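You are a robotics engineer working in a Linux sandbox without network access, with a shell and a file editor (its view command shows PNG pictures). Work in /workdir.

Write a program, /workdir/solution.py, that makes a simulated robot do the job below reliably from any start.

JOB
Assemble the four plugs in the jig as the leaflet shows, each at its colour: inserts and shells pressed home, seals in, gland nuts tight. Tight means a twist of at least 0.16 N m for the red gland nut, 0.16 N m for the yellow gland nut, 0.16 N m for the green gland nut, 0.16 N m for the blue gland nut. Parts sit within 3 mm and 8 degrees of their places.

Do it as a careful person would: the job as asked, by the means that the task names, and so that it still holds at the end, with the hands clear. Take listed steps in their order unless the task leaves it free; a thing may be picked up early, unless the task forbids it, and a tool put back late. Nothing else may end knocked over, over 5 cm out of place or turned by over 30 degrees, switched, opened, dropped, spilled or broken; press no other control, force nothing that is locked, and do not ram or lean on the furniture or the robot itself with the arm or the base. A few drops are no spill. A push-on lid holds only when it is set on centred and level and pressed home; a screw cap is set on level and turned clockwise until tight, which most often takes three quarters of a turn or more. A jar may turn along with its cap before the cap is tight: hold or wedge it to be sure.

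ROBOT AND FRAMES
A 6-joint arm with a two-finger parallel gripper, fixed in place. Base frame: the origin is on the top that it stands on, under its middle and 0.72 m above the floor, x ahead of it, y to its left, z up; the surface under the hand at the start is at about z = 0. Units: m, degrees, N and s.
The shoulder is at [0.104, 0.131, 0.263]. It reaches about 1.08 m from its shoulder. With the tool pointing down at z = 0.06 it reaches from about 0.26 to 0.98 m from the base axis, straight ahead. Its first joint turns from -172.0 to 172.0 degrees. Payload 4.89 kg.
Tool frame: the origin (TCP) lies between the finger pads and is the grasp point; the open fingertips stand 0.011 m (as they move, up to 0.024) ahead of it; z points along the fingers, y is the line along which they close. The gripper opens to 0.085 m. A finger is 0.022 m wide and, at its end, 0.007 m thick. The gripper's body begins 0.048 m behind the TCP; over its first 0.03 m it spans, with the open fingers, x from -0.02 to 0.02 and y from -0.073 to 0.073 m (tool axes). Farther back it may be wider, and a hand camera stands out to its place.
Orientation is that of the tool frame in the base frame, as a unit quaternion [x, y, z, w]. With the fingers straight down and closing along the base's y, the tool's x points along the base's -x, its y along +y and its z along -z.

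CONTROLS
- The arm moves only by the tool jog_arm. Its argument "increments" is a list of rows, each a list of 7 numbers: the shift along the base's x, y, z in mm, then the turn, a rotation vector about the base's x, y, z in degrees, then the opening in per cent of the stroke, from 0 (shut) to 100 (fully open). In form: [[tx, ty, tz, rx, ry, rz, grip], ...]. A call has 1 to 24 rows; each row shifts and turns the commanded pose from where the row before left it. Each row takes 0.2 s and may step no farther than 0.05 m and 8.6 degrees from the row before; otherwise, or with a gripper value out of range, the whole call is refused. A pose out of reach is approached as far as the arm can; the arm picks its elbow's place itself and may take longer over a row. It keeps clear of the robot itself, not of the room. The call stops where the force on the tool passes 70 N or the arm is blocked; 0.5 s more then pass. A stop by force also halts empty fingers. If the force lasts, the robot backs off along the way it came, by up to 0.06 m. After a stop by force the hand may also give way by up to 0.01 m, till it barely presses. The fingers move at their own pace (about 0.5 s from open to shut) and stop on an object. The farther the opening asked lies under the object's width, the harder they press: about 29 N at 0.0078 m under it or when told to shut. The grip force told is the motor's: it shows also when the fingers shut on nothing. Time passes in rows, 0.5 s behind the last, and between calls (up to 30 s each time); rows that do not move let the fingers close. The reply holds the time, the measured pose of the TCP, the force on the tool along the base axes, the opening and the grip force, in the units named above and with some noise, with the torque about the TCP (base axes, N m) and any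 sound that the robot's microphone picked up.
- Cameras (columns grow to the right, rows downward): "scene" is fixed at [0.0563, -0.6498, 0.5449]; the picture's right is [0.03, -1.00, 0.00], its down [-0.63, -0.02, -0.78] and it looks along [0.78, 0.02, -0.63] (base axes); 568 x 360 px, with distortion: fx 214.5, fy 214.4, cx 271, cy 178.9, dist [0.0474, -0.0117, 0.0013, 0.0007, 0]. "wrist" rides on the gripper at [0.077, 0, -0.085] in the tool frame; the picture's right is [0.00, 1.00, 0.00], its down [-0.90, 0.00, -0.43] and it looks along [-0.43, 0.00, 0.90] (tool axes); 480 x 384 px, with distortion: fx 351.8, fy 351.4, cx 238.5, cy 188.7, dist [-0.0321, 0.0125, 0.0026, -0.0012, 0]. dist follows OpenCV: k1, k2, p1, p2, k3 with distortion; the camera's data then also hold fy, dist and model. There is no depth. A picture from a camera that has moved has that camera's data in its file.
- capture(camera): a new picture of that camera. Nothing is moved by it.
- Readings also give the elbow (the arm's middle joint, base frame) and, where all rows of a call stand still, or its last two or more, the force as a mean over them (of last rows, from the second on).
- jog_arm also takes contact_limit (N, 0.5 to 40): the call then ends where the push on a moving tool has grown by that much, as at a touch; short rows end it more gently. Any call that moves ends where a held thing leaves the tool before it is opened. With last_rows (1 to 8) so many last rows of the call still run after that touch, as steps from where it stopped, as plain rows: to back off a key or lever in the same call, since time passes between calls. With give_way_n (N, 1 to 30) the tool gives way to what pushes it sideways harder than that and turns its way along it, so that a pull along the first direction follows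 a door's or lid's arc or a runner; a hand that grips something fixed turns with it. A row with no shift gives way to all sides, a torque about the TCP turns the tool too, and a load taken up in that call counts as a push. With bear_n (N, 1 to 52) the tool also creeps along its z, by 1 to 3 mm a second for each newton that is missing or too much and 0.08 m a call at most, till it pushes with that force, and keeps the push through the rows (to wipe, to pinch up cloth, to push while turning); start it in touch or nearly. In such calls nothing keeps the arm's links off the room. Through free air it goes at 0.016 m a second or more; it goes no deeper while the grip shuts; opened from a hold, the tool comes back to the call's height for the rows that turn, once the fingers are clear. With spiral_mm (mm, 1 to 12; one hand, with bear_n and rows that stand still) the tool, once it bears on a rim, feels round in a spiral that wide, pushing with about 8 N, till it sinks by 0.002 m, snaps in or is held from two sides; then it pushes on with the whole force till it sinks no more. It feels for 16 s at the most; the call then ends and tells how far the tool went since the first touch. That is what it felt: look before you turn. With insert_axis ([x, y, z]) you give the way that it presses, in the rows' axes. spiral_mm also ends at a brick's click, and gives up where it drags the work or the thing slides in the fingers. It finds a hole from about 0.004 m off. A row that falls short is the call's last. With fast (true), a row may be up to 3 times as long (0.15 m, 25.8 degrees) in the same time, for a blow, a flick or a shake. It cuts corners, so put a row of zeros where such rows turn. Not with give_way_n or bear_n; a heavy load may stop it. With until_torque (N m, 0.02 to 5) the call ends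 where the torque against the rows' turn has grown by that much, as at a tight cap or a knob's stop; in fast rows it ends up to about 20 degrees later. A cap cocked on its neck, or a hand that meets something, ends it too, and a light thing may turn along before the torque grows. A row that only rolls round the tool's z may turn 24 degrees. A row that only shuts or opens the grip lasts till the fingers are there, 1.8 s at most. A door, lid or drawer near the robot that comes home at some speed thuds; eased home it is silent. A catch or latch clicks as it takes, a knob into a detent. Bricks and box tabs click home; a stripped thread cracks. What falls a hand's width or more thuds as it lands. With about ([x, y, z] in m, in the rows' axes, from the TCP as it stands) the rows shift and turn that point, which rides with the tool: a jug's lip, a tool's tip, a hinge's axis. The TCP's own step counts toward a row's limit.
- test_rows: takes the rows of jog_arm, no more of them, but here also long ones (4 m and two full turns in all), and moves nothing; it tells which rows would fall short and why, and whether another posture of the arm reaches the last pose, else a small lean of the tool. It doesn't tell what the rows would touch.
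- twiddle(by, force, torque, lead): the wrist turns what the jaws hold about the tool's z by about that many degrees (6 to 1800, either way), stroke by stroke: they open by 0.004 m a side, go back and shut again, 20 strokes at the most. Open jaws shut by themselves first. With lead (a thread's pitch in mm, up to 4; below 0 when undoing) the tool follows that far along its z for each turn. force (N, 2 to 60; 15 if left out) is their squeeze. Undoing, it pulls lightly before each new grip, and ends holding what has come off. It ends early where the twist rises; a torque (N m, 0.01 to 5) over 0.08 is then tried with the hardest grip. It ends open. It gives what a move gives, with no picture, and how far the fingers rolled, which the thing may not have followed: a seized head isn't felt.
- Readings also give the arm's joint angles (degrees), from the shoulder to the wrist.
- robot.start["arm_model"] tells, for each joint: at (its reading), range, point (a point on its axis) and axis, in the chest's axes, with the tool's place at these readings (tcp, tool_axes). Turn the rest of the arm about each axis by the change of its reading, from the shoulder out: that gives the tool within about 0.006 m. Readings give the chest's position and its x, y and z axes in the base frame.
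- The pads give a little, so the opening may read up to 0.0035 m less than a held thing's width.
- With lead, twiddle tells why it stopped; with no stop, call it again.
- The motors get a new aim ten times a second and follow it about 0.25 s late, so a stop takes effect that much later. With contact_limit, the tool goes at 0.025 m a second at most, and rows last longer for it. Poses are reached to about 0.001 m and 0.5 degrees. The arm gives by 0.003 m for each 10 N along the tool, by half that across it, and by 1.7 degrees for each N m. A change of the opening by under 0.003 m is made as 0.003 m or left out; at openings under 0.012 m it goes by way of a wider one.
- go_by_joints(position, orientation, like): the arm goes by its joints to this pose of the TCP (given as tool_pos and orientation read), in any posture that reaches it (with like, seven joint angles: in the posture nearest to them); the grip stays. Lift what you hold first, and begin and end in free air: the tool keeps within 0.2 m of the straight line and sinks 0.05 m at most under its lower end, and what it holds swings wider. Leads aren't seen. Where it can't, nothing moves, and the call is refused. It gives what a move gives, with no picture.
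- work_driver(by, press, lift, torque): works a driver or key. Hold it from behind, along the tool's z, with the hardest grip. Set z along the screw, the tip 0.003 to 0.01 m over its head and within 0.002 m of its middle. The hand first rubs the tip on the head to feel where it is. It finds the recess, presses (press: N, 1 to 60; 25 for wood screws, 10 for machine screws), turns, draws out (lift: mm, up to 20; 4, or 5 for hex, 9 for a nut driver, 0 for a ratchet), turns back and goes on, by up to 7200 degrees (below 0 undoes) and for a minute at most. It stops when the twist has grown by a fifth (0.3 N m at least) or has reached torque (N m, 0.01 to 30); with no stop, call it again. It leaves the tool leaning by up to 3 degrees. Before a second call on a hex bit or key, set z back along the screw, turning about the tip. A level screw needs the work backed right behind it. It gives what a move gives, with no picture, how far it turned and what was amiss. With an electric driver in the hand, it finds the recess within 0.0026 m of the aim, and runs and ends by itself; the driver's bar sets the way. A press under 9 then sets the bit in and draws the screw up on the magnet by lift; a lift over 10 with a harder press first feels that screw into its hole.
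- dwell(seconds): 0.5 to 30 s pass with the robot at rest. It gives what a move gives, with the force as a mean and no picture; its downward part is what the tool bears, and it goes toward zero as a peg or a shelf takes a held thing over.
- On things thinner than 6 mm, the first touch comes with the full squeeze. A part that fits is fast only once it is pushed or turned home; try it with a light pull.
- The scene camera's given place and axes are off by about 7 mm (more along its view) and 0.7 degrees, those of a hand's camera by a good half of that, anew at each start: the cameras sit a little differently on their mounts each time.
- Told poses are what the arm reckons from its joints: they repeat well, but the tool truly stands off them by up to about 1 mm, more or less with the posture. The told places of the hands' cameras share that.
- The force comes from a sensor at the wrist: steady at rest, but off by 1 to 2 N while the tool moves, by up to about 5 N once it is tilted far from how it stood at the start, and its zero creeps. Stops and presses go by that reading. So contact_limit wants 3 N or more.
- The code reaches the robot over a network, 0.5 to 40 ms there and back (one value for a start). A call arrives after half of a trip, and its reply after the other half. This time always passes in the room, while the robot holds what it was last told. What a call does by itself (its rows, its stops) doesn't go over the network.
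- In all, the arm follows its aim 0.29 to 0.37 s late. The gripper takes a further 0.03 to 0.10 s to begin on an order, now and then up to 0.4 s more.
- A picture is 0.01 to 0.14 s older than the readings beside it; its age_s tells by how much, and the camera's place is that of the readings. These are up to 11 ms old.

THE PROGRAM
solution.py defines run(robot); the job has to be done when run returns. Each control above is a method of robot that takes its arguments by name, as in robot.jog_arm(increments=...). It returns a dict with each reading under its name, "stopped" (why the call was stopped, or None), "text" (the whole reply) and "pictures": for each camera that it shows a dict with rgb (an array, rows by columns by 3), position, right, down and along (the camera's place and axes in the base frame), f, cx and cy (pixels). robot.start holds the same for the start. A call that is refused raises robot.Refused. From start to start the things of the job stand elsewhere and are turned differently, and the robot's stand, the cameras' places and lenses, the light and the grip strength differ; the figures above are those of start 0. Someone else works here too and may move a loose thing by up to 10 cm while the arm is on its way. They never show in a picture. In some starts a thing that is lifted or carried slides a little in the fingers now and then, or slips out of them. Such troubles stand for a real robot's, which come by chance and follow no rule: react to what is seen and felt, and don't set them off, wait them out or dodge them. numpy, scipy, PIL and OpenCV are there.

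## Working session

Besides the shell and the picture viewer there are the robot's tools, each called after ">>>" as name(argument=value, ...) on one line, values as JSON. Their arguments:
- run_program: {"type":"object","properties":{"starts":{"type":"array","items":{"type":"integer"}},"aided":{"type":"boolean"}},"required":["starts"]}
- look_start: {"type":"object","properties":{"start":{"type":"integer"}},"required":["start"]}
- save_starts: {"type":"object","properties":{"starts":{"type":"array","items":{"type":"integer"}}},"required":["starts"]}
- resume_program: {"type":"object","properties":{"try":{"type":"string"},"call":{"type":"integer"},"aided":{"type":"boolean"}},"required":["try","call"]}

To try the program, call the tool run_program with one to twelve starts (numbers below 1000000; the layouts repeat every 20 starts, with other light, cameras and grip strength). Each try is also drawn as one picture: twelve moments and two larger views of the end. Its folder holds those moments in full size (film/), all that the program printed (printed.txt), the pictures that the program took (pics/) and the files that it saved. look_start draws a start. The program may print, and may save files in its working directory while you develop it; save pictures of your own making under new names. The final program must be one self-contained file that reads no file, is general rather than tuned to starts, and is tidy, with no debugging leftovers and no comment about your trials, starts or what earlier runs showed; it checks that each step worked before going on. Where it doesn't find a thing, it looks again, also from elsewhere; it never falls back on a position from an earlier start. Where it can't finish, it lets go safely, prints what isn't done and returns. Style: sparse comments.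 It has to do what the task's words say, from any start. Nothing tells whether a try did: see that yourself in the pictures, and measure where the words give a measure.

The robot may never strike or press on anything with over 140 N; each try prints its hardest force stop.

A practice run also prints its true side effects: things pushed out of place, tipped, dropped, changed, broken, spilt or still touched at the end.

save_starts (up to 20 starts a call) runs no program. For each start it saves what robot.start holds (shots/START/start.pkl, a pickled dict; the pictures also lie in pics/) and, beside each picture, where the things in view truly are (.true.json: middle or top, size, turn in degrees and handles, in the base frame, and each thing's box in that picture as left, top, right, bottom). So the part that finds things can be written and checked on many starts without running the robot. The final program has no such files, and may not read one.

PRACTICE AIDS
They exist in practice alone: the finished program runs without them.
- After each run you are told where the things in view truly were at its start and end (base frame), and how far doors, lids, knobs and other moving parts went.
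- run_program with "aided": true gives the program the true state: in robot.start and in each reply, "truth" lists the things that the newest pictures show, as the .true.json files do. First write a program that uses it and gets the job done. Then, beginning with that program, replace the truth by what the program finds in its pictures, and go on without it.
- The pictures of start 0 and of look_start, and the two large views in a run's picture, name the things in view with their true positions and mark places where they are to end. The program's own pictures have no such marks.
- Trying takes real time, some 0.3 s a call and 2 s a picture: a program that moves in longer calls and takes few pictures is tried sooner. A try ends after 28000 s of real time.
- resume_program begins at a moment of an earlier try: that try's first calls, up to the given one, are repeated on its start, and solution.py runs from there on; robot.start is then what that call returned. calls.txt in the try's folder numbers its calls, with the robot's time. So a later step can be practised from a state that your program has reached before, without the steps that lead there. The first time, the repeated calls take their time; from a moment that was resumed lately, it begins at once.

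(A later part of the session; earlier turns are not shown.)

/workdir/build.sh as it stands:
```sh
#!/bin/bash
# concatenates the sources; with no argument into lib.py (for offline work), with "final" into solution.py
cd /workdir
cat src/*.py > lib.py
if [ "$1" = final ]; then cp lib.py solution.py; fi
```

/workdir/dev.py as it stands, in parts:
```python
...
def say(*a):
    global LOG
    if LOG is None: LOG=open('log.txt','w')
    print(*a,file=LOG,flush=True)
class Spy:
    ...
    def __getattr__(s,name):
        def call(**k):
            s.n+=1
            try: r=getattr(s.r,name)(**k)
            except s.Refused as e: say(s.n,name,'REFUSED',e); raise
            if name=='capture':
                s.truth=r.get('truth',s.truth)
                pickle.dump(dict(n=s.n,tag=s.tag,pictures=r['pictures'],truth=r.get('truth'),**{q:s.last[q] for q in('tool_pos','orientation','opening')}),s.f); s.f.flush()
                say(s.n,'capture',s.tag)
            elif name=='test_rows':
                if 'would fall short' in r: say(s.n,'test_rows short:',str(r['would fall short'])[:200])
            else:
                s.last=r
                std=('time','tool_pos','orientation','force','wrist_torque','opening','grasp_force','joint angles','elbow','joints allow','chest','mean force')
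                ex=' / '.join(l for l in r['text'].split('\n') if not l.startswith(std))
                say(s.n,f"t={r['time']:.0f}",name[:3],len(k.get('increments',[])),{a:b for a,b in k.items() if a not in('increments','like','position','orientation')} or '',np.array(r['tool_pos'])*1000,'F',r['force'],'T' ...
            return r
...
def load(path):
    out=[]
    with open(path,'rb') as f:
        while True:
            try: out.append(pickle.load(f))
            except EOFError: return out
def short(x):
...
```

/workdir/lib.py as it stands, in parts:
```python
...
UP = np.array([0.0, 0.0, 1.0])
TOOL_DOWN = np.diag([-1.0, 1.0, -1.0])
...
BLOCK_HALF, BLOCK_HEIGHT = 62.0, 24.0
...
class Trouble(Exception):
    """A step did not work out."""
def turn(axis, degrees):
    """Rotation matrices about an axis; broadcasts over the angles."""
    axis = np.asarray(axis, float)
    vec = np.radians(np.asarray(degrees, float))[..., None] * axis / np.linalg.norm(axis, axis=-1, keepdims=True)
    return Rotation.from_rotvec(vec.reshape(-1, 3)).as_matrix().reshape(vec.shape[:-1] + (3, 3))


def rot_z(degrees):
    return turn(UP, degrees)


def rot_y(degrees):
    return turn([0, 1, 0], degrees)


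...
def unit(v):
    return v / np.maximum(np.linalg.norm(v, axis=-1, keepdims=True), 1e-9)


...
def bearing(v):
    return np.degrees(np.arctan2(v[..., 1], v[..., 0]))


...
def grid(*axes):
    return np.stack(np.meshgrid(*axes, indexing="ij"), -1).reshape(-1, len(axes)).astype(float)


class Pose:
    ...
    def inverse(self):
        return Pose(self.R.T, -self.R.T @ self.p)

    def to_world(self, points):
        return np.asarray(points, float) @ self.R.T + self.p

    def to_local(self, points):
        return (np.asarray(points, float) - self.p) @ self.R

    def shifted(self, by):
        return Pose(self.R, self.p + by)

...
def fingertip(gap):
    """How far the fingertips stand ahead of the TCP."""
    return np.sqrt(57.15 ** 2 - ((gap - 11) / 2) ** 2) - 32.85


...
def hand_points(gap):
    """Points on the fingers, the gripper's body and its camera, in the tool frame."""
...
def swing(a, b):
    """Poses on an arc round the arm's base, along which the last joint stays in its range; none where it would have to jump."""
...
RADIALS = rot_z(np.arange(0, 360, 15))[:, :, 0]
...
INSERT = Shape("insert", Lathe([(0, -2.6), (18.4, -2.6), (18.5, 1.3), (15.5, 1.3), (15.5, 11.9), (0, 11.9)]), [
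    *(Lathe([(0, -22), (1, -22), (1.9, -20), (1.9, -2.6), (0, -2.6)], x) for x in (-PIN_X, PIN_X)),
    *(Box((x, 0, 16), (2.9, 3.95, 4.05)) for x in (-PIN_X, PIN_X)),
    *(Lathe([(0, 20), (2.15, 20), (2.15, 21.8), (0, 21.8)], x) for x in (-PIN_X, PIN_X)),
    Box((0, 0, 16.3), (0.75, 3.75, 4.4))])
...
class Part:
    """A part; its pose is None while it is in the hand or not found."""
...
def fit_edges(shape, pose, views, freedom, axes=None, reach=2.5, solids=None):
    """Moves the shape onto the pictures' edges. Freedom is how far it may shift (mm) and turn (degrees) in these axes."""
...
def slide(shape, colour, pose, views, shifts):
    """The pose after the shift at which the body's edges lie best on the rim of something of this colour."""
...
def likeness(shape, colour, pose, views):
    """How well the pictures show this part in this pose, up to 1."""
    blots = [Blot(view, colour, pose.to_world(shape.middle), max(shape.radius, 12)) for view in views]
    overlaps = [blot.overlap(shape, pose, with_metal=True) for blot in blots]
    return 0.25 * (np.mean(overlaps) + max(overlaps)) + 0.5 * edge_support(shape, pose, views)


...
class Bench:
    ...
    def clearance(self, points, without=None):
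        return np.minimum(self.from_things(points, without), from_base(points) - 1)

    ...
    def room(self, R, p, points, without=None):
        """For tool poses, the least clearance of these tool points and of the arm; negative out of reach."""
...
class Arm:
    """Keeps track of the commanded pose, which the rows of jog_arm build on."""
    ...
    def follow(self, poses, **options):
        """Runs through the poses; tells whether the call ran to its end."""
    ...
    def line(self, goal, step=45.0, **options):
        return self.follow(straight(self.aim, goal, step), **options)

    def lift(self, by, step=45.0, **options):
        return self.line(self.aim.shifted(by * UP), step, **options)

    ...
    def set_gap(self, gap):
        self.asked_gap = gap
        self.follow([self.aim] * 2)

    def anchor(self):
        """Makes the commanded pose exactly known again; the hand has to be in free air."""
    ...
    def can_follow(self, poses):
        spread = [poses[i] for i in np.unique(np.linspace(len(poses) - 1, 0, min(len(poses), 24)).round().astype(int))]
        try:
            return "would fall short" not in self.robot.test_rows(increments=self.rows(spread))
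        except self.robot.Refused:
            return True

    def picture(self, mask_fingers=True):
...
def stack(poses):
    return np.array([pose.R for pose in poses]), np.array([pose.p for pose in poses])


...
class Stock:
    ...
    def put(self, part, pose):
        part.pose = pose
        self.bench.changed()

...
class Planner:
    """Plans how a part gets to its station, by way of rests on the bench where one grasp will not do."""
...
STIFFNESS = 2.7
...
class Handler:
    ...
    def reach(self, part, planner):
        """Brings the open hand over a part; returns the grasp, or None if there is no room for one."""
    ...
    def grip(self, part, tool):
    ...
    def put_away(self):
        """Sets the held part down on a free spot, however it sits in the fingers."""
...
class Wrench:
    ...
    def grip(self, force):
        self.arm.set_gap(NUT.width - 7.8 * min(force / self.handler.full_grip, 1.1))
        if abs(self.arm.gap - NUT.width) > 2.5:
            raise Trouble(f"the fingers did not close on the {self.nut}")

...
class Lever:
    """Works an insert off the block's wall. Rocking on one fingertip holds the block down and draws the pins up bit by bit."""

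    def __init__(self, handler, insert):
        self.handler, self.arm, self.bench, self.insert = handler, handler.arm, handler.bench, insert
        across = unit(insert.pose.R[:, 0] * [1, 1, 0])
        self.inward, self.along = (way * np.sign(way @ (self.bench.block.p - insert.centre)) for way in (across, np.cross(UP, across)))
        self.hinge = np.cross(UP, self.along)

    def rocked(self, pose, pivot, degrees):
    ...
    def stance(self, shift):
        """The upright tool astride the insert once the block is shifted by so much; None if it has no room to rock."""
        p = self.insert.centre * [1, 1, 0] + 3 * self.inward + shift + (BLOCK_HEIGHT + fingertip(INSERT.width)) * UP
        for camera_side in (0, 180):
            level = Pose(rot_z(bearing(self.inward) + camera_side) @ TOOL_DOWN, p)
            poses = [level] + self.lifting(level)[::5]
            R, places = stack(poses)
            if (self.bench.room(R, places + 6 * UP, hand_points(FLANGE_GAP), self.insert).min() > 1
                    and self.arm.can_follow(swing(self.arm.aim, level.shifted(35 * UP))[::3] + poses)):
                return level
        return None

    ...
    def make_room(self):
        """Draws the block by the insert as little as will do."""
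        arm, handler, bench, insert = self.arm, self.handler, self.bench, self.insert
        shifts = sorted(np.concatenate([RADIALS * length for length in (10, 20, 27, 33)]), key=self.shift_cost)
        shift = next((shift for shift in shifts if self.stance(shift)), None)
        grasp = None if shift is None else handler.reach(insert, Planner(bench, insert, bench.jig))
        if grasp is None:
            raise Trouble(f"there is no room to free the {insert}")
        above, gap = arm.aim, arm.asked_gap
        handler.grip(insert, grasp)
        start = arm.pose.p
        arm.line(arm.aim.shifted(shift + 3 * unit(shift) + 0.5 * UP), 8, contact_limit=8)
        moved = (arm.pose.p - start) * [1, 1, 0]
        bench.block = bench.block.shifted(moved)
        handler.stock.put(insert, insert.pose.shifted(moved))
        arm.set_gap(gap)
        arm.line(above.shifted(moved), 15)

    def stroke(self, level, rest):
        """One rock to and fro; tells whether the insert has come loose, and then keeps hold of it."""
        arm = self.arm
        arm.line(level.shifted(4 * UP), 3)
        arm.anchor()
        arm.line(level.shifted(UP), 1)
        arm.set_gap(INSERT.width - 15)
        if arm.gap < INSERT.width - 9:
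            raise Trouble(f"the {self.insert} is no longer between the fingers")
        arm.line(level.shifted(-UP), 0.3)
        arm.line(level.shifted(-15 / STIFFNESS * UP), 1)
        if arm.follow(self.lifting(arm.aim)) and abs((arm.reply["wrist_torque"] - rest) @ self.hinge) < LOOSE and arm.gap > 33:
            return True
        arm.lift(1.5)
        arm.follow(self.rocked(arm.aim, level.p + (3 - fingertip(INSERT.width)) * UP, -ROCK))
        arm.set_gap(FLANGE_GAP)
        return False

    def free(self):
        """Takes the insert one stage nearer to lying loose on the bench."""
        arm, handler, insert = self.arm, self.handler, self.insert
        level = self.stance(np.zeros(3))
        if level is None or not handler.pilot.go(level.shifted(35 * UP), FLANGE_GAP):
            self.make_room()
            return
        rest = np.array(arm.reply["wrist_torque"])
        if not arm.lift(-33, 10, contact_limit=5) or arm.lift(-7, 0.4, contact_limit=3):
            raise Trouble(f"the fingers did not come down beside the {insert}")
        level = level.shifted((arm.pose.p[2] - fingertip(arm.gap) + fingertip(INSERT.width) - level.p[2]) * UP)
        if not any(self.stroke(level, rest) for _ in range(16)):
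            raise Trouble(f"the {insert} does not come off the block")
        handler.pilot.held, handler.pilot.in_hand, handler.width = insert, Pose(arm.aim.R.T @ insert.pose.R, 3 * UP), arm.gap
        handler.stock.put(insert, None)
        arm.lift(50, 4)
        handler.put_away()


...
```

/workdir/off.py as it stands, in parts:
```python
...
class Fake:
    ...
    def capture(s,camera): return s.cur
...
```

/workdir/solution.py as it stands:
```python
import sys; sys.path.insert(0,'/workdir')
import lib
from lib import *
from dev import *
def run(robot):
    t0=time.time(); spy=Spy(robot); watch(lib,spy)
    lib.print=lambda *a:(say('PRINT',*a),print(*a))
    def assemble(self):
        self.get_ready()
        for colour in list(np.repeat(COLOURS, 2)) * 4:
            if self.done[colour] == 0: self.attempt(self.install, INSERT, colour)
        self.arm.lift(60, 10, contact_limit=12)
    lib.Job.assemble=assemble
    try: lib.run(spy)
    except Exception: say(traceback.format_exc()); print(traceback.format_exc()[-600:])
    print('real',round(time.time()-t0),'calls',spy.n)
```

```bash
cd /workdir && for s in 32 52 72; do echo "=== $s"; awk '/>> free/{f=1} f{print}' runs/064_start$s/log.txt | grep -E "TRUTH|^>>|^<<|^!!|passed its limit|jog 11|located|PRINT" | sed -e 's/stops so far: [0-9]*, the hardest at 70 N//' -e 's/(the readings are.*//' -e 's/the force on the tool passed its limit at 70 N/FORCE/' | grep -v ">> stroke" | cut -c1-170 | awk '/put_away/{c++} c<1{print} c==1&&n++<14{print}' ; done
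```

```text
=== 32
>> free call 191
>> make_room call 191
>> reach yellow insert . call 192
<< reach <208.1 -202.9 57.8 tilt 160.4 x@124>
== TRUTH (array([ 217., -213.,   28.]), 94.0, 0) block None
== TRUTH (array([ 217., -213.,   28.]), 94.0, 0) block None
<< move_on False
>> move_on yellow insert yellow call 202
>> locate yellow insert call 202
== located yellow insert <216.9 -213.2 28.0 tilt 0.1 x@94> err [-0.1 -0.2  0. ] true tilt 0 dyaw -0.3
>> free call 209
>> make_room call 209
>> reach yellow insert . call 210
<< reach <216.9 -213.6 57.6 tilt 160.0 x@94>
== TRUTH (array([ 237., -224.,   28.]), 93.0, 0) block None
== TRUTH (array([ 237., -224.,   28.]), 93.0, 0) block None
<< move_on False
>> move_on yellow insert yellow call 220
>> locate yellow insert call 220
== located yellow insert <236.6 -224.3 28.0 tilt 0.6 x@94> err [-0.4 -0.3 -0. ] true tilt 0 dyaw 0.9
>> free call 226
236 t=307 jog 7  [ 237.  -227.6   48.4] F [-0.1, 0.0, 0.6] T [-0.04, 0.03, 0.0] gap 36.8 26.2 j6 6.5  / stopped in row 7: FORCE 
238 t=312 jog 11  [ 247.1 -227.1   53.1] F [-7.0, 0.0, 18.6] T [0.09, -0.98, -0.05] gap 35.6 25.6 j6 26.3 
240 t=316 jog 11  [ 236.9 -228.2   53.7] F [-3.7, 0.7, 8.5] T [-0.01, 0.1, -0.01] gap 34.8 25.2 j6 7.3 
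== TRUTH (array([ 236., -225.,   32.]), 93.0, 5) block None
<< stroke False
248 t=324 jog 5  [ 236.8 -227.8   47.1] F [-0.6, -1.3, -0.3] T [-0.03, -0.08, -0.02] gap 36.8 25.8 j6 6.1  / stopped in row 1: FORCE 
249 t=327 jog 11  [ 247.9 -227.    57.7] F [-2.9, -1.9, 8.9] T [0.17, -0.76, -0.05] gap 36.0 26.1 j6 26.0 
251 t=330 jog 11  [ 235.  -227.4   58.7] F [-0.1, -0.2, 1.0] T [-0.01, 0.14, -0.05] gap 36.0 26.5 j6 6.3 
== TRUTH (array([ 234., -224.,   33.]), 94.0, 3) block None
<< stroke False
258 t=339 jog 7  [ 236.7 -227.4   47.4] F [-0.9, -0.4, -1.1] T [0.14, 0.04, -0.02] gap 36.8 25.8 j6 6.5  / stopped in row 7: FORCE 
259 t=339 jog 7  [ 237.2 -227.3   47.1] F [0.1, 4.9, 12.0] T [-0.13, 0.11, 0.16] gap 36.8 25.8 j6 6.3  / stopped in row 1: FORCE 
260 t=342 jog 11  [ 247.9 -227.    56.8] F [-1.7, 0.4, 5.3] T [0.0, -0.55, 0.01] gap 36.0 25.7 j6 26.5 
262 t=346 jog 11  [ 235.5 -227.4   58.8] F [-0.6, 1.4, -0.4] T [-0.15, 0.13, -0.02] gap 36.0 25.4 j6 6.4 
== TRUTH (array([ 235., -224.,   35.]), 96.0, 3) block None
<< stroke False
269 t=354 jog 7  [ 237.1 -227.7   48.6] F [0.3, -1.6, -0.2] T [0.13, 0.09, -0.03] gap 36.8 25.9 j6 6.4  / stopped in row 7: FORCE 
271 t=359 jog 11  [ 247.2 -226.9   53.4] F [-8.8, -1.1, 20.8] T [0.16, -0.88, -0.07] gap 36.8 26.3 j6 26.6 
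273 t=362 jog 11  [ 237.4 -227.8   53.9] F [-0.3, -3.6, 1.6] T [0.17, 0.01, -0.01] gap 36.8 25.8 j6 7.0 
== TRUTH (array([ 238., -224.,   37.]), 96.0, 13) block None
<< stroke False
280 t=370 jog 7  [ 237.1 -227.    47.1] F [-0.9, 0.1, 0.4] T [0.04, -0.05, 0.0] gap 36.0 26.1 j6 6.5  / stopped in row 7: FORCE 
282 t=375 jog 11  [ 247.8 -226.8   53.2] F [-2.5, 0.8, 14.0] T [0.15, -0.63, -0.2] gap 35.6 25.7 j6 26.5 
284 t=378 jog 11  [ 237.7 -227.7   53. ] F [-1.8, 3.0, 6.9] T [0.17, -0.16, 0.06] gap 35.6 26.2 j6 6.5 
== TRUTH (array([ 238., -224.,   40.]), 99.0, 19) block None
<< stroke False
291 t=386 jog 7  [ 237.  -227.4   47.1] F [-0.9, 0.8, 0.7] T [-0.02, -0.07, 0.02] gap 35.6 25.7 j6 6.5  / stopped in row 7: FORCE 
293 t=391 jog 11  [ 247.7 -227.3   53.6] F [-2.9, -1.8, 15.3] T [0.12, -0.18, -0.11] gap 36.0 26.2 j6 26.8 
== TRUTH (array([ 244., -224.,   45.]), 99.0, 4) block None
<< stroke True
>> put_away call 295
>> let_go 55.00 call 299
== TRUTH (array([ 164., -524.,   15.]), 94.0, 48) block None
<< move_on False
>> move_on yellow insert yellow call 302
>> locate yellow insert call 302
== located yellow insert <164.2 -524.5 16.4 tilt 49.7 x@94> err [ 0.2 -0.5  1.4] true tilt 48
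>> reach yellow insert . call 309
<< reach <186.4 -522.8 35.8 tilt 150.3 x@5>
>> has_moved yellow insert . call 313
<< has_moved False
>> pick yellow insert <186.4 -522.8 35.8 tilt 150.3 x@5> call 313
>> carry . call 316
>> check_hold call 316
=== 52
>> free call 189
>> make_room call 189
>> reach yellow insert . call 190
<< reach <208.0 -202.6 57.7 tilt 160.4 x@124>
== TRUTH (array([ 209., -203.,   28.]), 93.0, 0) block None
== TRUTH (array([ 209., -203.,   28.]), 93.0, 0) block None
<< move_on False
>> move_on yellow insert yellow call 200
>> locate yellow insert call 200
== located yellow insert <208.3 -202.9 27.9 tilt 0.1 x@93> err [-0.7  0.1 -0.1] true tilt 0 dyaw 0.2
>> free call 207
>> make_room call 207
>> reach yellow insert . call 208
<< reach <208.5 -203.2 57.5 tilt 160.0 x@123>
== TRUTH (array([ 210., -206.,   28.]), 93.0, 0) block None
== TRUTH (array([ 210., -206.,   28.]), 93.0, 0) block None
<< move_on False
>> move_on yellow insert yellow call 218
>> locate yellow insert call 218
== located yellow insert <210.3 -206.2 27.8 tilt 0.3 x@93> err [ 0.3 -0.2 -0.2] true tilt 0 dyaw 0.4
>> free call 225
>> make_room call 225
>> reach yellow insert . call 226
<< reach <210.3 -206.5 57.4 tilt 160.2 x@123>
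== TRUTH (array([ 213., -208.,   28.]), 93.0, 0) block None
== TRUTH (array([ 213., -208.,   28.]), 93.0, 0) block None
<< move_on False
>> move_on yellow insert yellow call 236
>> locate yellow insert call 236
== located yellow insert <213.3 -208.1 27.8 tilt 0.3 x@93> err [ 0.3 -0.1 -0.2] true tilt 0 dyaw 0.4
>> free call 243
>> make_room call 243
>> reach yellow insert . call 244
<< reach <213.3 -208.5 57.3 tilt 160.0 x@109>
== TRUTH (array([ 224., -215.,   28.]), 93.0, 1) block None
== TRUTH (array([ 224., -215.,   28.]), 93.0, 1) block None
<< move_on False
>> move_on yellow insert yellow call 254
>> locate yellow insert call 254
== located yellow insert <223.2 -214.5 28.0 tilt 0.6 x@94> err [-0.8  0.5  0. ] true tilt 1 dyaw 1.0
>> free call 261
>> make_room call 261
>> reach yellow insert . call 262
<< reach <223.1 -215.1 57.6 tilt 159.7 x@94>
== TRUTH (array([ 228., -216.,   28.]), 94.0, 1) block None
== TRUTH (array([ 228., -216.,   28.]), 94.0, 1) block None
<< move_on False
!! install could not bring the yellow insert to its plug
PRINT Trouble: could not bring the yellow insert to its plug.
>> recover call 272
>> install insert yellow call 274
>> move_on yellow insert yellow call 274
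>> locate yellow insert call 274
== located yellow insert <227.4 -215.5 28.0 tilt 0.4 x@94> err [-0.6  0.5 -0. ] true tilt 1 dyaw -0.2
>> free call 281
>> make_room call 281
>> reach yellow insert . call 282
<< reach <226.4 -214.4 57.5 tilt 165.1 x@124>
== TRUTH (array([ 229., -220.,   28.]), 94.0, 1) block None
== TRUTH (array([ 229., -220.,   28.]), 94.0, 1) block None
<< move_on False
>> move_on yellow insert yellow call 292
>> locate yellow insert call 292
== located yellow insert <229.2 -219.4 27.8 tilt 0.5 x@94> err [ 0.2  0.6 -0.2] true tilt 1 dyaw 0.3
>> free call 299
>> make_room call 299
>> reach yellow insert . call 300
<< reach <228.1 -218.1 57.4 tilt 165.4 x@124>
== TRUTH (array([ 239., -223.,   28.]), 94.0, 1) block None
== TRUTH (array([ 239., -223.,   28.]), 94.0, 1) block None
<< move_on False
>> move_on yellow insert yellow call 310
>> locate yellow insert call 310
== located yellow insert <238.7 -222.5 27.7 tilt 1.1 x@94> err [-0.3  0.5 -0.3] true tilt 1 dyaw 0.1
>> free call 317
327 t=412 jog 7  [ 239.4 -225.6   46.9] F [0.4, -0.3, -0.1] T [0.11, 0.15, 0.02] gap 36.7 26.4 j6 6.6  / stopped in row 7: FORCE 
329 t=417 jog 11  [ 249.1 -225.7   52.9] F [-5.9, 1.6, 14.7] T [0.09, -0.98, 0.0] gap 35.5 27.0 j6 25.8 
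331 t=420 jog 11  [ 239.2 -226.9   53.9] F [-0.9, 5.3, 31.9] T [0.38, -0.02, 0.05] gap 35.1 26.9 j6 6.8 
== TRUTH (array([ 238., -223.,   31.]), 94.0, 7) block None
<< stroke False
338 t=428 jog 7  [ 238.9 -226.    47.6] F [-0.3, -2.3, 1.0] T [0.28, 0.01, 0.0] gap 36.7 26.4 j6 6.3  / stopped in row 7: FORCE 
339 t=430 jog 7  [ 238.7 -225.3   47.8] F [-2.5, 1.3, 0.0] T [0.14, -0.06, 0.01] gap 36.7 27.2 j6 6.7  / stopped in row 4: FORCE 
340 t=430 jog 11  [ 239.1 -226.3   47.4] F [1.5, -0.8, -0.7] T [0.11, 0.21, 0.01] gap 36.7 26.7 j6 6.5  / stopped in row 1: FORCE 
342 t=434 jog 11  [ 238.  -226.    48.2] F [0.4, -0.3, -0.2] T [0.12, 0.2, 0.0] gap 36.7 26.2 j6 3.6 
== TRUTH (array([ 238., -223.,   32.]), 95.0, 9) block None
<< stroke False
349 t=442 jog 7  [ 239.2 -225.6   47. ] F [0.0, -0.4, 0.2] T [0.18, 0.11, 0.02] gap 36.7 26.7 j6 6.6  / stopped in row 7: FORCE 
351 t=447 jog 11  [ 249.5 -225.3   53.1] F [-6.3, 1.4, 15.0] T [0.04, -0.66, -0.04] gap 36.3 27.1 j6 26.7 
353 t=451 jog 11  [ 239.4 -226.    53.8] F [-1.1, 2.6, 8.4] T [0.25, 0.16, 0.02] gap 36.3 26.6 j6 6.8 
== TRUTH (array([ 239., -222.,   37.]), 95.0, 14) block None
<< stroke False
360 t=459 jog 7  [ 238.3 -225.4   47.4] F [0.0, -0.7, 0.3] T [0.14, 0.12, -0.01] gap 35.9 26.9 j6 6.5  / stopped in row 7: FORCE 
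362 t=465 jog 11  [ 248.9 -224.9   53.1] F [-5.7, 0.4, 13.2] T [-0.11, -0.54, -0.15] gap 35.9 26.9 j6 26.9 
364 t=468 jog 11  [ 239.8 -224.9   53.2] F [-2.2, -0.6, 2.3] T [0.27, 0.05, 0.05] gap 35.9 27.6 j6 6.7 
== TRUTH (array([ 240., -221.,   43.]), 97.0, 17) block None
<< stroke False
371 t=478 jog 7  [ 239.1 -225.6   46.9] F [-0.7, -2.3, -0.2] T [0.02, -0.27, -0.07] gap 35.5 26.3 j6 6.5  / stopped in row 7: FORCE 
372 t=479 jog 6  [ 238.8 -225.9   46.9] F [1.2, -4.6, 3.7] T [0.22, -0.05, 0.02] gap 35.1 27.1 j6 6.5  / stopped in row 4: FORCE 
373 t=482 jog 11  [ 249.1 -224.4   55.5] F [0.6, 0.5, -0.7] T [-0.06, 0.1, 0.04] gap 35.1 26.7 j6 27.6 
== TRUTH (array([ 248., -220.,   51.]), 95.0, 7) block None
<< stroke True
>> put_away call 375
>> let_go 55.00 call 379
== TRUTH (array([ 156., -522.,   15.]), 94.0, 48) block None
<< move_on False
>> move_on yellow insert yellow call 382
>> locate yellow insert call 382
== located yellow insert <155.2 -521.5 15.4 tilt 47.4 x@-87> err [-0.8  0.5  0.4] true tilt 48
>> reach yellow insert . call 389
<< reach <136.5 -522.8 38.2 tilt 162.6 x@4>
>> has_moved yellow insert . call 393
<< has_moved False
>> pick yellow insert <136.5 -522.8 38.2 tilt 162.6 x@4> call 393
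>> carry . call 396
>> check_hold call 396
=== 72
>> free call 188
>> make_room call 188
>> reach yellow insert . call 189
<< reach <207.6 -202.2 57.1 tilt 160.2 x@122>
== TRUTH (array([ 210., -205.,   28.]), 93.0, 0) block None
== TRUTH (array([ 210., -205.,   28.]), 93.0, 0) block None
<< move_on False
>> move_on yellow insert yellow call 199
>> locate yellow insert call 199
== located yellow insert <209.8 -204.2 27.9 tilt 0.2 x@93> err [-0.2  0.8 -0.1] true tilt 0 dyaw -0.2
>> free call 206
>> make_room call 206
>> reach yellow insert . call 207
<< reach <210.0 -204.5 57.5 tilt 160.1 x@123>
== TRUTH (array([ 241., -222.,   28.]), 93.0, 0) block None
== TRUTH (array([ 241., -222.,   28.]), 93.0, 0) block None
<< move_on False
>> move_on yellow insert yellow call 217
>> locate yellow insert call 217
== located yellow insert <240.3 -221.7 27.8 tilt 0.7 x@93> err [-0.7  0.3 -0.2] true tilt 0 dyaw -0.0
>> free call 224
234 t=321 jog 7  [ 240.6 -224.4   46.9] F [-0.8, 3.5, 11.8] T [-0.06, 0.23, -0.07] gap 36.9 38.7 j6 8.3  / stopped in row 7: FORCE 
236 t=325 jog 11  [ 251.4 -225.3   53.6] F [-5.8, 3.8, 16.3] T [-0.12, -1.38, 0.1] gap 34.8 38.9 j6 27.4 
238 t=329 jog 11  [ 241.1 -225.2   54.5] F [-2.5, 2.1, 10.9] T [0.08, 0.09, -0.08] gap 34.8 38.9 j6 9.0 
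== TRUTH (array([ 240., -223.,   32.]), 94.0, 6) block None
<< stroke False
245 t=337 jog 7  [ 240.5 -224.3   48.9] F [0.2, -1.3, 0.2] T [0.17, 0.08, 0.0] gap 36.9 38.4 j6 7.9  / stopped in row 7: FORCE 
247 t=342 jog 11  [ 250.9 -224.7   53.2] F [-8.3, 6.0, 23.4] T [-0.04, -1.12, 0.0] gap 36.9 39.4 j6 27.6 
249 t=346 jog 11  [ 240.3 -225.5   54.4] F [-4.8, -0.2, 10.8] T [0.01, 0.16, 0.0] gap 36.9 39.2 j6 8.1 
== TRUTH (array([ 240., -224.,   38.]), 94.0, 5) block None
<< stroke False
256 t=354 jog 7  [ 240.6 -225.9   48.7] F [0.6, -2.9, 0.4] T [0.23, 0.1, -0.02] gap 36.9 38.7 j6 8.1  / stopped in row 7: FORCE 
257 t=356 jog 8  [ 240.8 -226.1   48.9] F [1.0, -1.8, 0.0] T [0.15, 0.18, -0.03] gap 36.9 38.7 j6 8.3  / stopped in row 4: FORCE 
258 t=357 jog 11  [ 240.6 -225.5   46.8] F [-0.2, -0.4, 0.3] T [0.1, 0.04, 0.0] gap 36.9 38.4 j6 8.3  / stopped in row 2: FORCE 
260 t=362 jog 11  [ 239.7 -225.8   49.3] F [-0.4, -0.3, 0.0] T [0.04, 0.02, 0.0] gap 36.9 39.0 j6 4.9 
== TRUTH (array([ 240., -224.,   38.]), 95.0, 7) block None
<< stroke False
267 t=372 jog 7  [ 240.8 -225.1   47. ] F [-1.8, -1.9, 13.4] T [-0.35, -0.69, -0.24] gap 36.9 38.3 j6 8.4  / stopped in row 7: FORCE 
268 t=372 jog 6  [ 240.6 -224.6   47. ] F [-0.2, 0.3, 0.0] T [0.08, -0.08, 0.04] gap 36.9 39.0 j6 8.4  / stopped in row 3: FORCE 
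269 t=375 jog 11  [ 251.9 -224.6   57.5] F [-1.2, 2.3, 8.0] T [-0.11, -0.98, 0.04] gap 36.9 39.0 j6 28.1 
271 t=379 jog 11  [ 239.3 -225.6   58.8] F [-0.2, 0.4, -1.4] T [0.02, 0.0, -0.01] gap 36.9 37.9 j6 8.0 
== TRUTH (array([ 239., -224.,   43.]), 95.0, 11) block None
<< stroke False
278 t=388 jog 7  [ 240.7 -225.    47.4] F [0.3, -0.6, 0.6] T [0.08, 0.1, -0.03] gap 36.3 38.7 j6 8.3  / stopped in row 7: FORCE 
279 t=389 jog 7  [ 240.5 -224.9   47.2] F [1.5, -9.4, 1.8] T [0.11, 0.19, -0.03] gap 36.3 38.4 j6 7.9  / stopped in row 5: FORCE 
280 t=390 jog 11  [ 240.5 -225.5   47.2] F [-0.6, 2.8, 14.8] T [0.08, -0.05, 0.01] gap 36.0 38.6 j6 8.2  / stopped in row 1: FORCE 
282 t=393 jog 11  [ 239.  -225.5   48.6] F [-0.1, 0.0, 0.0] T [-0.01, -0.02, -0.01] gap 36.0 38.3 j6 4.5 
== TRUTH (array([ 237., -229.,   39.]), 103.0, 38) block None
<< stroke False
290 t=403 jog 5  [ 240.9 -225.3   47.6] F [0.7, -1.2, 0.6] T [0.11, 0.07, 0.0] gap 35.7 39.0 j6 8.4  / stopped in row 4: FORCE 
291 t=407 jog 11  [ 250.6 -223.9   55.6] F [-0.9, 0.6, 0.6] T [-0.1, -0.19, 0.03] gap 35.7 38.4 j6 29.3 
== TRUTH (array([ 247., -232.,   46.]), 92.0, 34) block None
<< stroke True
>> put_away call 293
>> let_go 55.00 call 297
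== TRUTH (array([ 165., -586.,   18.]), -104.0, 106) block None
<< move_on False
>> move_on yellow insert yellow call 300
>> locate yellow insert call 300
!! locate the yellow insert is not where it was
== located yellow insert None 
!! move_on the yellow insert is not where it was
!! install the yellow insert is not where it was
PRINT Trouble: the yellow insert is not where it was.
>> recover call 307
>> install insert yellow call 309
>> take call 309
```

```bash
cd /workdir && for s in 12; do echo "=== $s"; awk '/>> stroke/{f=1} f{print}' runs/064_start$s/log.txt | grep -E "TRUTH|^<<|^!!|passed its limit|jog 11|located|PRINT|put_away|jog 13" | sed -e 's/stops so far: [0-9]*, the hardest at 70 N//' -e 's/(the readings are.*//' -e 's/the force on the tool passed its limit at 70 N/FORCE/' | cut -c1-170 | awk '/put_away/{c++} c<1{print} c==1&&n++<5{print}' ; done; nproc; for s in 12 32 52 72; do grep -B2 ">> put_away" runs/064_start$s/log.txt | head -3 | cut -c1-150;  grep -A5 ">> put_away" runs/064_start$s/log.txt | head -6 | cut -c1-150; done
```

```text
=== 12
287 t=375 jog 7  [ 246.2 -217.5   47.7] F [-1.1, 0.9, 0.2] T [0.03, -0.03, 0.02] gap 36.7 30.5 j6 9.0  / stopped in row 7: FORCE 
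288 t=376 jog 7  [ 246.2 -218.1   47. ] F [-3.8, 13.8, 51.5] T [0.39, -0.13, 0.18] gap 36.7 31.9 j6 9.3  / stopped in row 1: FORCE 
289 t=376 jog 11  [ 246.  -218.    47.3] F [0.3, 0.1, 0.1] T [0.01, -0.1, 0.09] gap 36.7 31.1 j6 9.2  / stopped in row 1: FORCE 
291 t=380 jog 11  [ 245.5 -217.6   48. ] F [0.7, 0.4, 0.4] T [-0.03, 0.19, -0.01] gap 36.7 30.7 j6 7.1 
== TRUTH (array([ 246., -213.,   28.]), 93.0, 0) block None
<< stroke False
298 t=389 jog 7  [ 245.5 -217.    48.1] F [-1.4, 3.3, 0.2] T [-0.16, 0.02, 0.0] gap 36.7 30.4 j6 9.5  / stopped in row 7: FORCE 
299 t=390 jog 7  [ 245.9 -217.7   47.1] F [0.5, -0.7, 0.3] T [0.05, 0.01, 0.0] gap 36.7 30.3 j6 9.6  / stopped in row 1: FORCE 
300 t=393 jog 11  [ 257.4 -217.5   59. ] F [-0.9, 0.6, 11.3] T [0.01, -1.11, -0.05] gap 35.1 31.4 j6 29.2 
302 t=396 jog 11  [ 244.7 -218.1   59.9] F [-1.0, 0.2, 3.3] T [0.03, 0.34, -0.03] gap 31.3 30.1 j6 9.4 
== TRUTH (array([ 244., -214.,   29.]), 95.0, 5) block None
<< stroke False
311 t=409 jog 11  [ 257.  -217.6   53.1] F [-4.4, 1.5, 14.6] T [0.0, -1.14, -0.12] gap 35.1 30.6 j6 29.0 
313 t=413 jog 11  [ 246.  -217.8   54.7] F [-2.9, 1.2, 8.9] T [0.15, 0.18, 0.0] gap 34.3 30.9 j6 9.6 
== TRUTH (array([ 244., -213.,   32.]), 96.0, 3) block None
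<< stroke False
319 t=421 jog 7  [ 245.5 -217.4   48.1] F [-0.1, 1.0, 1.2] T [-0.12, -0.04, 0.0] gap 36.7 30.7 j6 9.1  / stopped in row 7: FORCE 
320 t=422 jog 7  [ 245.7 -217.3   47.4] F [-0.1, -0.7, 0.1] T [0.11, 0.01, -0.02] gap 36.7 30.8 j6 9.1  / stopped in row 1: FORCE 
321 t=425 jog 11  [ 257.1 -216.6   59. ] F [-1.7, 2.4, 9.5] T [-0.09, -1.03, -0.02] gap 35.9 30.5 j6 29.0 
323 t=428 jog 11  [ 244.3 -217.6   58.9] F [-0.1, 0.6, -0.1] T [-0.04, 0.16, -0.05] gap 35.9 31.3 j6 9.0 
== TRUTH (array([ 243., -213.,   33.]), 99.0, 1) block None
<< stroke False
330 t=437 jog 7  [ 246.  -217.7   47.2] F [2.1, -3.3, 1.2] T [-0.06, -0.21, -0.03] gap 36.5 30.6 j6 9.5  / stopped in row 7: FORCE 
331 t=438 jog 6  [ 246.  -217.5   47.5] F [-0.5, 0.4, 0.6] T [0.05, 0.02, -0.01] gap 36.5 30.8 j6 9.3  / stopped in row 1: FORCE 
332 t=441 jog 11  [ 256.7 -216.9   56.7] F [-2.2, 0.4, 5.0] T [-0.13, -0.67, -0.14] gap 35.1 31.2 j6 29.8 
334 t=444 jog 11  [ 244.5 -218.7   59.7] F [0.7, -0.4, 2.0] T [0.06, 0.13, -0.01] gap 35.1 30.7 j6 9.3 
== TRUTH (array([ 244., -213.,   34.]), 103.0, 1) block None
<< stroke False
341 t=453 jog 7  [ 246.2 -217.7   47.8] F [0.9, -1.0, 0.6] T [0.09, 0.12, 0.0] gap 36.5 30.7 j6 9.3  / stopped in row 7: FORCE 
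343 t=459 jog 11  [ 257.6 -217.6   53.6] F [-1.0, 2.2, 17.0] T [0.07, -0.25, -0.1] gap 35.1 30.7 j6 30.5 
== TRUTH (array([ 249., -212.,   36.]), 103.0, 10) block None
<< stroke True
345 t=462 jog 13  [ 255.8 -216.7   98.3] F [-0.4, -0.4, -1.6] T [0.13, -0.05, -0.06] gap 35.6 30.8 j6 30.4 
>> put_away call 345
2
<< stroke True
345 t=462 jog 13  [ 255.8 -216.7   98.3] F [-0.4, -0.4, -1.6] T [0.13, -0.05, -0.06] gap 35.6 30.8 j6 30.4 stops so far: 10, the hardest at 70 N
>> put_away call 345
>> put_away call 345
347 t=465 jog 10  [ 217.4 -442.9   87.7] F [-0.8, -0.1, 1.0] T [-0.01, -0.19, -0.03] gap 21.6 0.0 j6 11.0 stops so far: 10, the hardest at 70 N / stop
!! put_away the arm was stopped on its way: stopped in row 6: the held thing left the tool; the commanded pose is now the measured one
!! free the arm was stopped on its way: stopped in row 6: the held thing left the tool; the commanded pose is now the measured one
348 capture put_away
== TRUTH (array([ 226., -313.,   38.]), 114.0, 13) block None
<< stroke True
295 t=394 jog 13  [ 247.3 -226.4   98.7] F [0.1, -1.6, -0.2] T [0.21, 0.01, -0.08] gap 36.0 25.6 j6 26.8 stops so far: 7, the hardest at 70 N
>> put_away call 295
>> put_away call 295
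297 t=398 jog 10  [ 160.6 -529.8   60.3] F [0.1, -1.3, 0.8] T [0.19, -0.05, -0.05] gap 36.0 25.7 j6 2.4 stops so far: 7, the hardest at 70 N
298 t=398 go_ 0  [ 160.5 -529.9   60.2] F [0.2, -1.1, 1.1] T [0.16, -0.06, -0.05] gap 36.0 25.9 j6 2.3 stops so far: 7, the hardest at 70 N
299 t=401 jog 4 {'contact_limit': 4} [ 160.9 -530.8   30. ] F [0.7, -1.2, 2.3] T [0.15, -0.04, -0.03] gap 36.0 26.2 j6 2.4 stops so far: 7, the hardes
>> let_go 55.00 call 299
300 t=402 jog 2  [ 161.  -530.8   30.3] F [0.5, -1.1, 1.9] T [0.19, -0.08, -0.05] gap 42.4 0.4 j6 2.4 stops so far: 7, the hardest at 70 N
<< stroke True
375 t=485 jog 13  [ 249.2 -224.5  104.4] F [0.2, 0.1, -1.3] T [-0.01, 0.09, 0.03] gap 35.1 26.2 j6 27.5 stops so far: 8, the hardest at 70 N
>> put_away call 375
>> put_away call 375
377 t=489 jog 10  [ 160.6 -529.6   60.3] F [0.3, -0.3, -0.5] T [0.04, 0.07, 0.01] gap 35.1 26.0 j6 2.1 stops so far: 8, the hardest at 70 N
378 t=490 go_ 0  [ 160.3 -530.4   61.2] F [0.7, -0.3, -0.9] T [0.03, 0.14, 0.0] gap 35.1 26.8 j6 2.0 stops so far: 8, the hardest at 70 N
379 t=492 jog 4 {'contact_limit': 4} [ 160.4 -530.2   29.7] F [0.3, 0.3, 1.1] T [-0.03, 0.06, 0.05] gap 35.1 26.6 j6 2.0 stops so far: 8, the hardest 
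>> let_go 55.00 call 379
380 t=493 jog 2  [ 160.5 -530.2   30.2] F [0.2, 0.5, 1.3] T [-0.03, -0.01, 0.07] gap 41.3 0.0 j6 2.5 stops so far: 8, the hardest at 70 N
<< stroke True
293 t=410 jog 13  [ 250.8 -224.   104.5] F [-1.0, 0.8, 0.2] T [-0.12, -0.18, 0.06] gap 35.7 39.0 j6 29.3 stops so far: 11, the hardest at 70 N
>> put_away call 293
>> put_away call 293
295 t=414 jog 10  [ 160.1 -529.5   59.3] F [-1.0, 0.9, 0.2] T [-0.15, -0.19, 0.07] gap 35.7 38.6 j6 3.2 stops so far: 11, the hardest at 70 N
296 t=414 go_ 0  [ 160.9 -529.6   60.9] F [-0.9, 0.7, 0.6] T [-0.12, -0.19, 0.06] gap 35.7 38.6 j6 3.3 stops so far: 11, the hardest at 70 N
297 t=417 jog 4 {'contact_limit': 4} [ 160.9 -530.    33.1] F [-0.6, 0.7, 1.6] T [-0.17, -0.19, 0.08] gap 35.7 39.0 j6 3.3 stops so far: 11, the harde
>> let_go 55.00 call 297
298 t=418 jog 2  [ 160.8 -530.    33.1] F [-0.7, 0.9, 0.6] T [-0.15, -0.16, 0.07] gap 48.0 0.0 j6 3.3 stops so far: 11, the hardest at 70 N
```

```bash
cd /workdir && cat > src/85_wedged.py <<'EOF'


# ---------------------------------------------------------------- freeing a wedged insert

ROCK, FULCRUM, HOLD_DOWN = 22.0, 26.0, 18.0
FLANGE_GAP, LOOSE = 44.0, 0.35
RAMP = (0, 6)


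class Lever:
    """Works an insert off the block's wall. Rocking on one fingertip holds the block down and draws the pins up bit by bit."""

    def __init__(self, handler, insert):
        self.handler, self.arm, self.bench, self.insert = handler, handler.arm, handler.bench, insert
        across = unit(insert.pose.R[:, 0] * [1, 1, 0])
        self.inward, self.along = (way * np.sign(way @ (self.bench.block.p - insert.centre)) for way in (across, np.cross(UP, across)))
        self.hinge, self.angles = np.cross(UP, self.along), np.linspace(0, ROCK, 12)[1:]

    def rocked(self, pose, pivot, angles):
        return [Pose(R @ pose.R, pivot + R @ (pose.p - pivot)) for R in turn(self.hinge, angles)]

    def lifting(self, level):
        return self.rocked(level, level.p - fingertip(INSERT.width) * UP + FULCRUM * self.along, self.angles)

    def stance(self, shift):
        """The upright tool astride the insert once the block is shifted by so much; None if it has no room to rock."""
        p = self.insert.centre * [1, 1, 0] + 3 * self.inward + shift + (BLOCK_HEIGHT + fingertip(INSERT.width)) * UP
        for camera_side in (0, 180):
            level = Pose(rot_z(bearing(self.inward) + camera_side) @ TOOL_DOWN, p)
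            poses = [level] + self.lifting(level)[::5]
            R, places = stack(poses)
            if (self.bench.room(R, places + 6 * UP, hand_points(FLANGE_GAP), self.insert).min() > 1
                    and self.arm.can_follow(swing(self.arm.aim, level.shifted(35 * UP))[::3] + poses)):
                return level
        return None

    def shift_cost(self, shift):
        block = self.bench.block
        points = block.to_world(grid(*2 * [np.linspace(-BLOCK_HALF, BLOCK_HALF, 13)], [0])) + shift
        new_ground = points[np.abs(block.to_local(points)).max(1) > BLOCK_HALF + 4]
        return np.linalg.norm(shift) + 20 * (self.bench.clearance(new_ground, self.insert) < 1).any()

    def make_room(self):
        """Draws the block by the insert as little as will do."""
        arm, handler, bench, insert = self.arm, self.handler, self.bench, self.insert
        shifts = sorted(np.concatenate([RADIALS * length for length in (10, 20, 27, 33)]), key=self.shift_cost)
        shift = next((shift for shift in shifts if self.stance(shift)), None)
        grasp = None if shift is None else handler.reach(insert, Planner(bench, insert, bench.jig))
        if grasp is None:
            raise Trouble(f"there is no room to free the {insert}")
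        above, gap = arm.aim, arm.asked_gap
        handler.grip(insert, grasp)
        start = arm.pose.p
        arm.lift(2)
        arm.line(arm.aim.shifted(shift + 3 * unit(shift)), 8, contact_limit=25)
        arm.lift(-1.5)
        moved = (arm.pose.p - start) * [1, 1, 0]
        bench.block = bench.block.shifted(moved)
        handler.stock.put(insert, insert.pose.shifted(moved))
        arm.set_gap(gap)
        arm.line(above.shifted(moved), 15)

    def as_seen(self):
        """The pose in which a picture shows the insert between the fingers."""
        view, colour = self.arm.picture(mask_fingers=False), self.insert.colour
        shifts = grid(np.arange(-7, 8), [0], np.arange(-4, 22)) @ view.tool.R.T
        poses = [slide(INSERT, colour, Pose(R @ self.insert.pose.R, view.tool.p), [view], shifts) for R in turn(self.hinge, [-12, 0, 12, 24])]
        poses = [fit_edges(INSERT, pose, [view], [2, 2, 3, 6, 6, 8], view.tool.R, 1.5) for pose in poses]
        return max(poses, key=lambda pose: likeness(INSERT, colour, pose, [view]))

    def stroke(self, level, rest):
        """One rock to and fro. Where the insert comes loose, it is kept in the fingers and its pose is returned."""
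        arm = self.arm
        arm.line(level.shifted(4 * UP), 3)
        arm.anchor()
        arm.line(level.shifted(UP), 1)
        arm.set_gap(INSERT.width - 15)
        if arm.gap < INSERT.width - 9:
            raise Trouble(f"the {self.insert} is no longer between the fingers")
        # The push begins only with the tilt; level fingertips would jolt on the block.
        heights = np.interp(self.angles, RAMP, (1, -HOLD_DOWN / STIFFNESS))
        if arm.follow([pose.shifted(height * UP) for pose, height in zip(self.lifting(level), heights)]):
            pose = self.as_seen()
            if abs((arm.reply["wrist_torque"] - rest) @ self.hinge) < LOOSE and pose.p[2] > BLOCK_HEIGHT + INSERT.half_height - 3:
                return pose
            arm.lift(2.5)
            arm.follow(self.rocked(arm.aim, level.p + (3 - fingertip(INSERT.width)) * UP, -self.angles))
        arm.set_gap(FLANGE_GAP)
        return None

    def free(self):
        """Takes the insert one stage nearer to lying loose on the bench."""
        arm, handler, insert = self.arm, self.handler, self.insert
        level = self.stance(np.zeros(3))
        if level is None or not handler.pilot.go(level.shifted(35 * UP), FLANGE_GAP):
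            self.make_room()
            return
        rest = np.array(arm.reply["wrist_torque"])
        if not arm.lift(-33, 10, contact_limit=5) or arm.lift(-7, 0.4, contact_limit=3):
            raise Trouble(f"the fingers did not come down beside the {insert}")
        level = level.shifted((arm.pose.p[2] - fingertip(arm.gap) + fingertip(INSERT.width) - level.p[2]) * UP)
        pose = next(filter(None, (self.stroke(level, rest) for _ in range(16))), None)
        if pose is None:
            raise Trouble(f"the {insert} does not come off the block")
        handler.pilot.held, handler.pilot.in_hand, handler.width = insert, arm.pose.inverse() @ pose, arm.gap
        handler.stock.put(insert, None)
        arm.lift(50, 4)
        handler.put_away()
EOF
./build.sh && cat > tmp/exp065.py <<'EOF'
import sys,os,pickle,types; sys.path.insert(0,'/workdir')
import lib
from lib import *
from dev import *
def run(robot):
    spy=Spy(robot); n=int(os.getcwd().split('start')[-1])
    arm=Arm(spy)
    if os.path.exists(f'/workdir/runs/064_start{n}/meta2.pkl'): arm.mount=Pose(*pickle.load(open(f'/workdir/runs/064_start{n}/meta2.pkl','rb'))['mount'])
    lib.RAMP,lib.HOLD_DOWN={12:((0,6),18),32:((4,10),18),52:((2,6),22),72:((2,8),18)}[n]
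    def truth(tag,new=True):
        if new: spy.capture(camera='wrist')
        T={t['name']:t for t in spy.truth}; t=T.get('yellow pin insert')
        say('TRUTH',spy.n,tag,t and np.array(t['centre'])*1000,t and (t['yaw'],t['tilt'])); return t
    c=np.array([208.,-202,27.6])
    R1=rot_z(299)@TOOL_DOWN@rot_y(16)
    contact=np.array([0,0,fingertip(31)-4.2]); tool=Pose(R1,c+8*UP-R1@contact)
    arm.asked_gap=42
    arm.follow(swing(arm.aim,tool.shifted([60,-60,150]))); arm.bench_tint=arm.picture().bench_tint; arm.follow(swing(arm.aim,tool.shifted(40*UP))); arm.anchor(); arm.line(tool,10,contact_limit=5)
    arm.set_gap(22); arm.lift(2); arm.line(arm.aim.shifted([27,-22,0]),8,contact_limit=25); arm.lift(-1.5); arm.set_gap(44); arm.lift(45,10)
    t=truth('dragged'); c=np.array(t['centre'])*1000
    insert=Part(INSERT,'yellow'); insert.pose=Pose(rot_z(t['yaw']),c)
    bench=types.SimpleNamespace(block=Pose(np.eye(3),c+[33,-54,-16]),room=lambda *a:np.array([9.]))
    def go(goal,gap):
        arm.asked_gap=gap; arm.follow(swing(arm.aim,goal)); arm.anchor(); return True
    handler=types.SimpleNamespace(arm=arm,bench=bench,pilot=types.SimpleNamespace(go=go),stock=types.SimpleNamespace(put=lambda *a:None),put_away=lambda:truth('END'))
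    seen=Lever.as_seen
    def as_seen(s):
        pose=seen(s); truth('lifted',False); say('SEEN',short(pose)); return pose
    Lever.as_seen=as_seen
    try: Lever(handler,insert).free()
    except Exception: say(traceback.format_exc())
EOF
cp tmp/exp065.py solution.py
```

```text
(no output)
```

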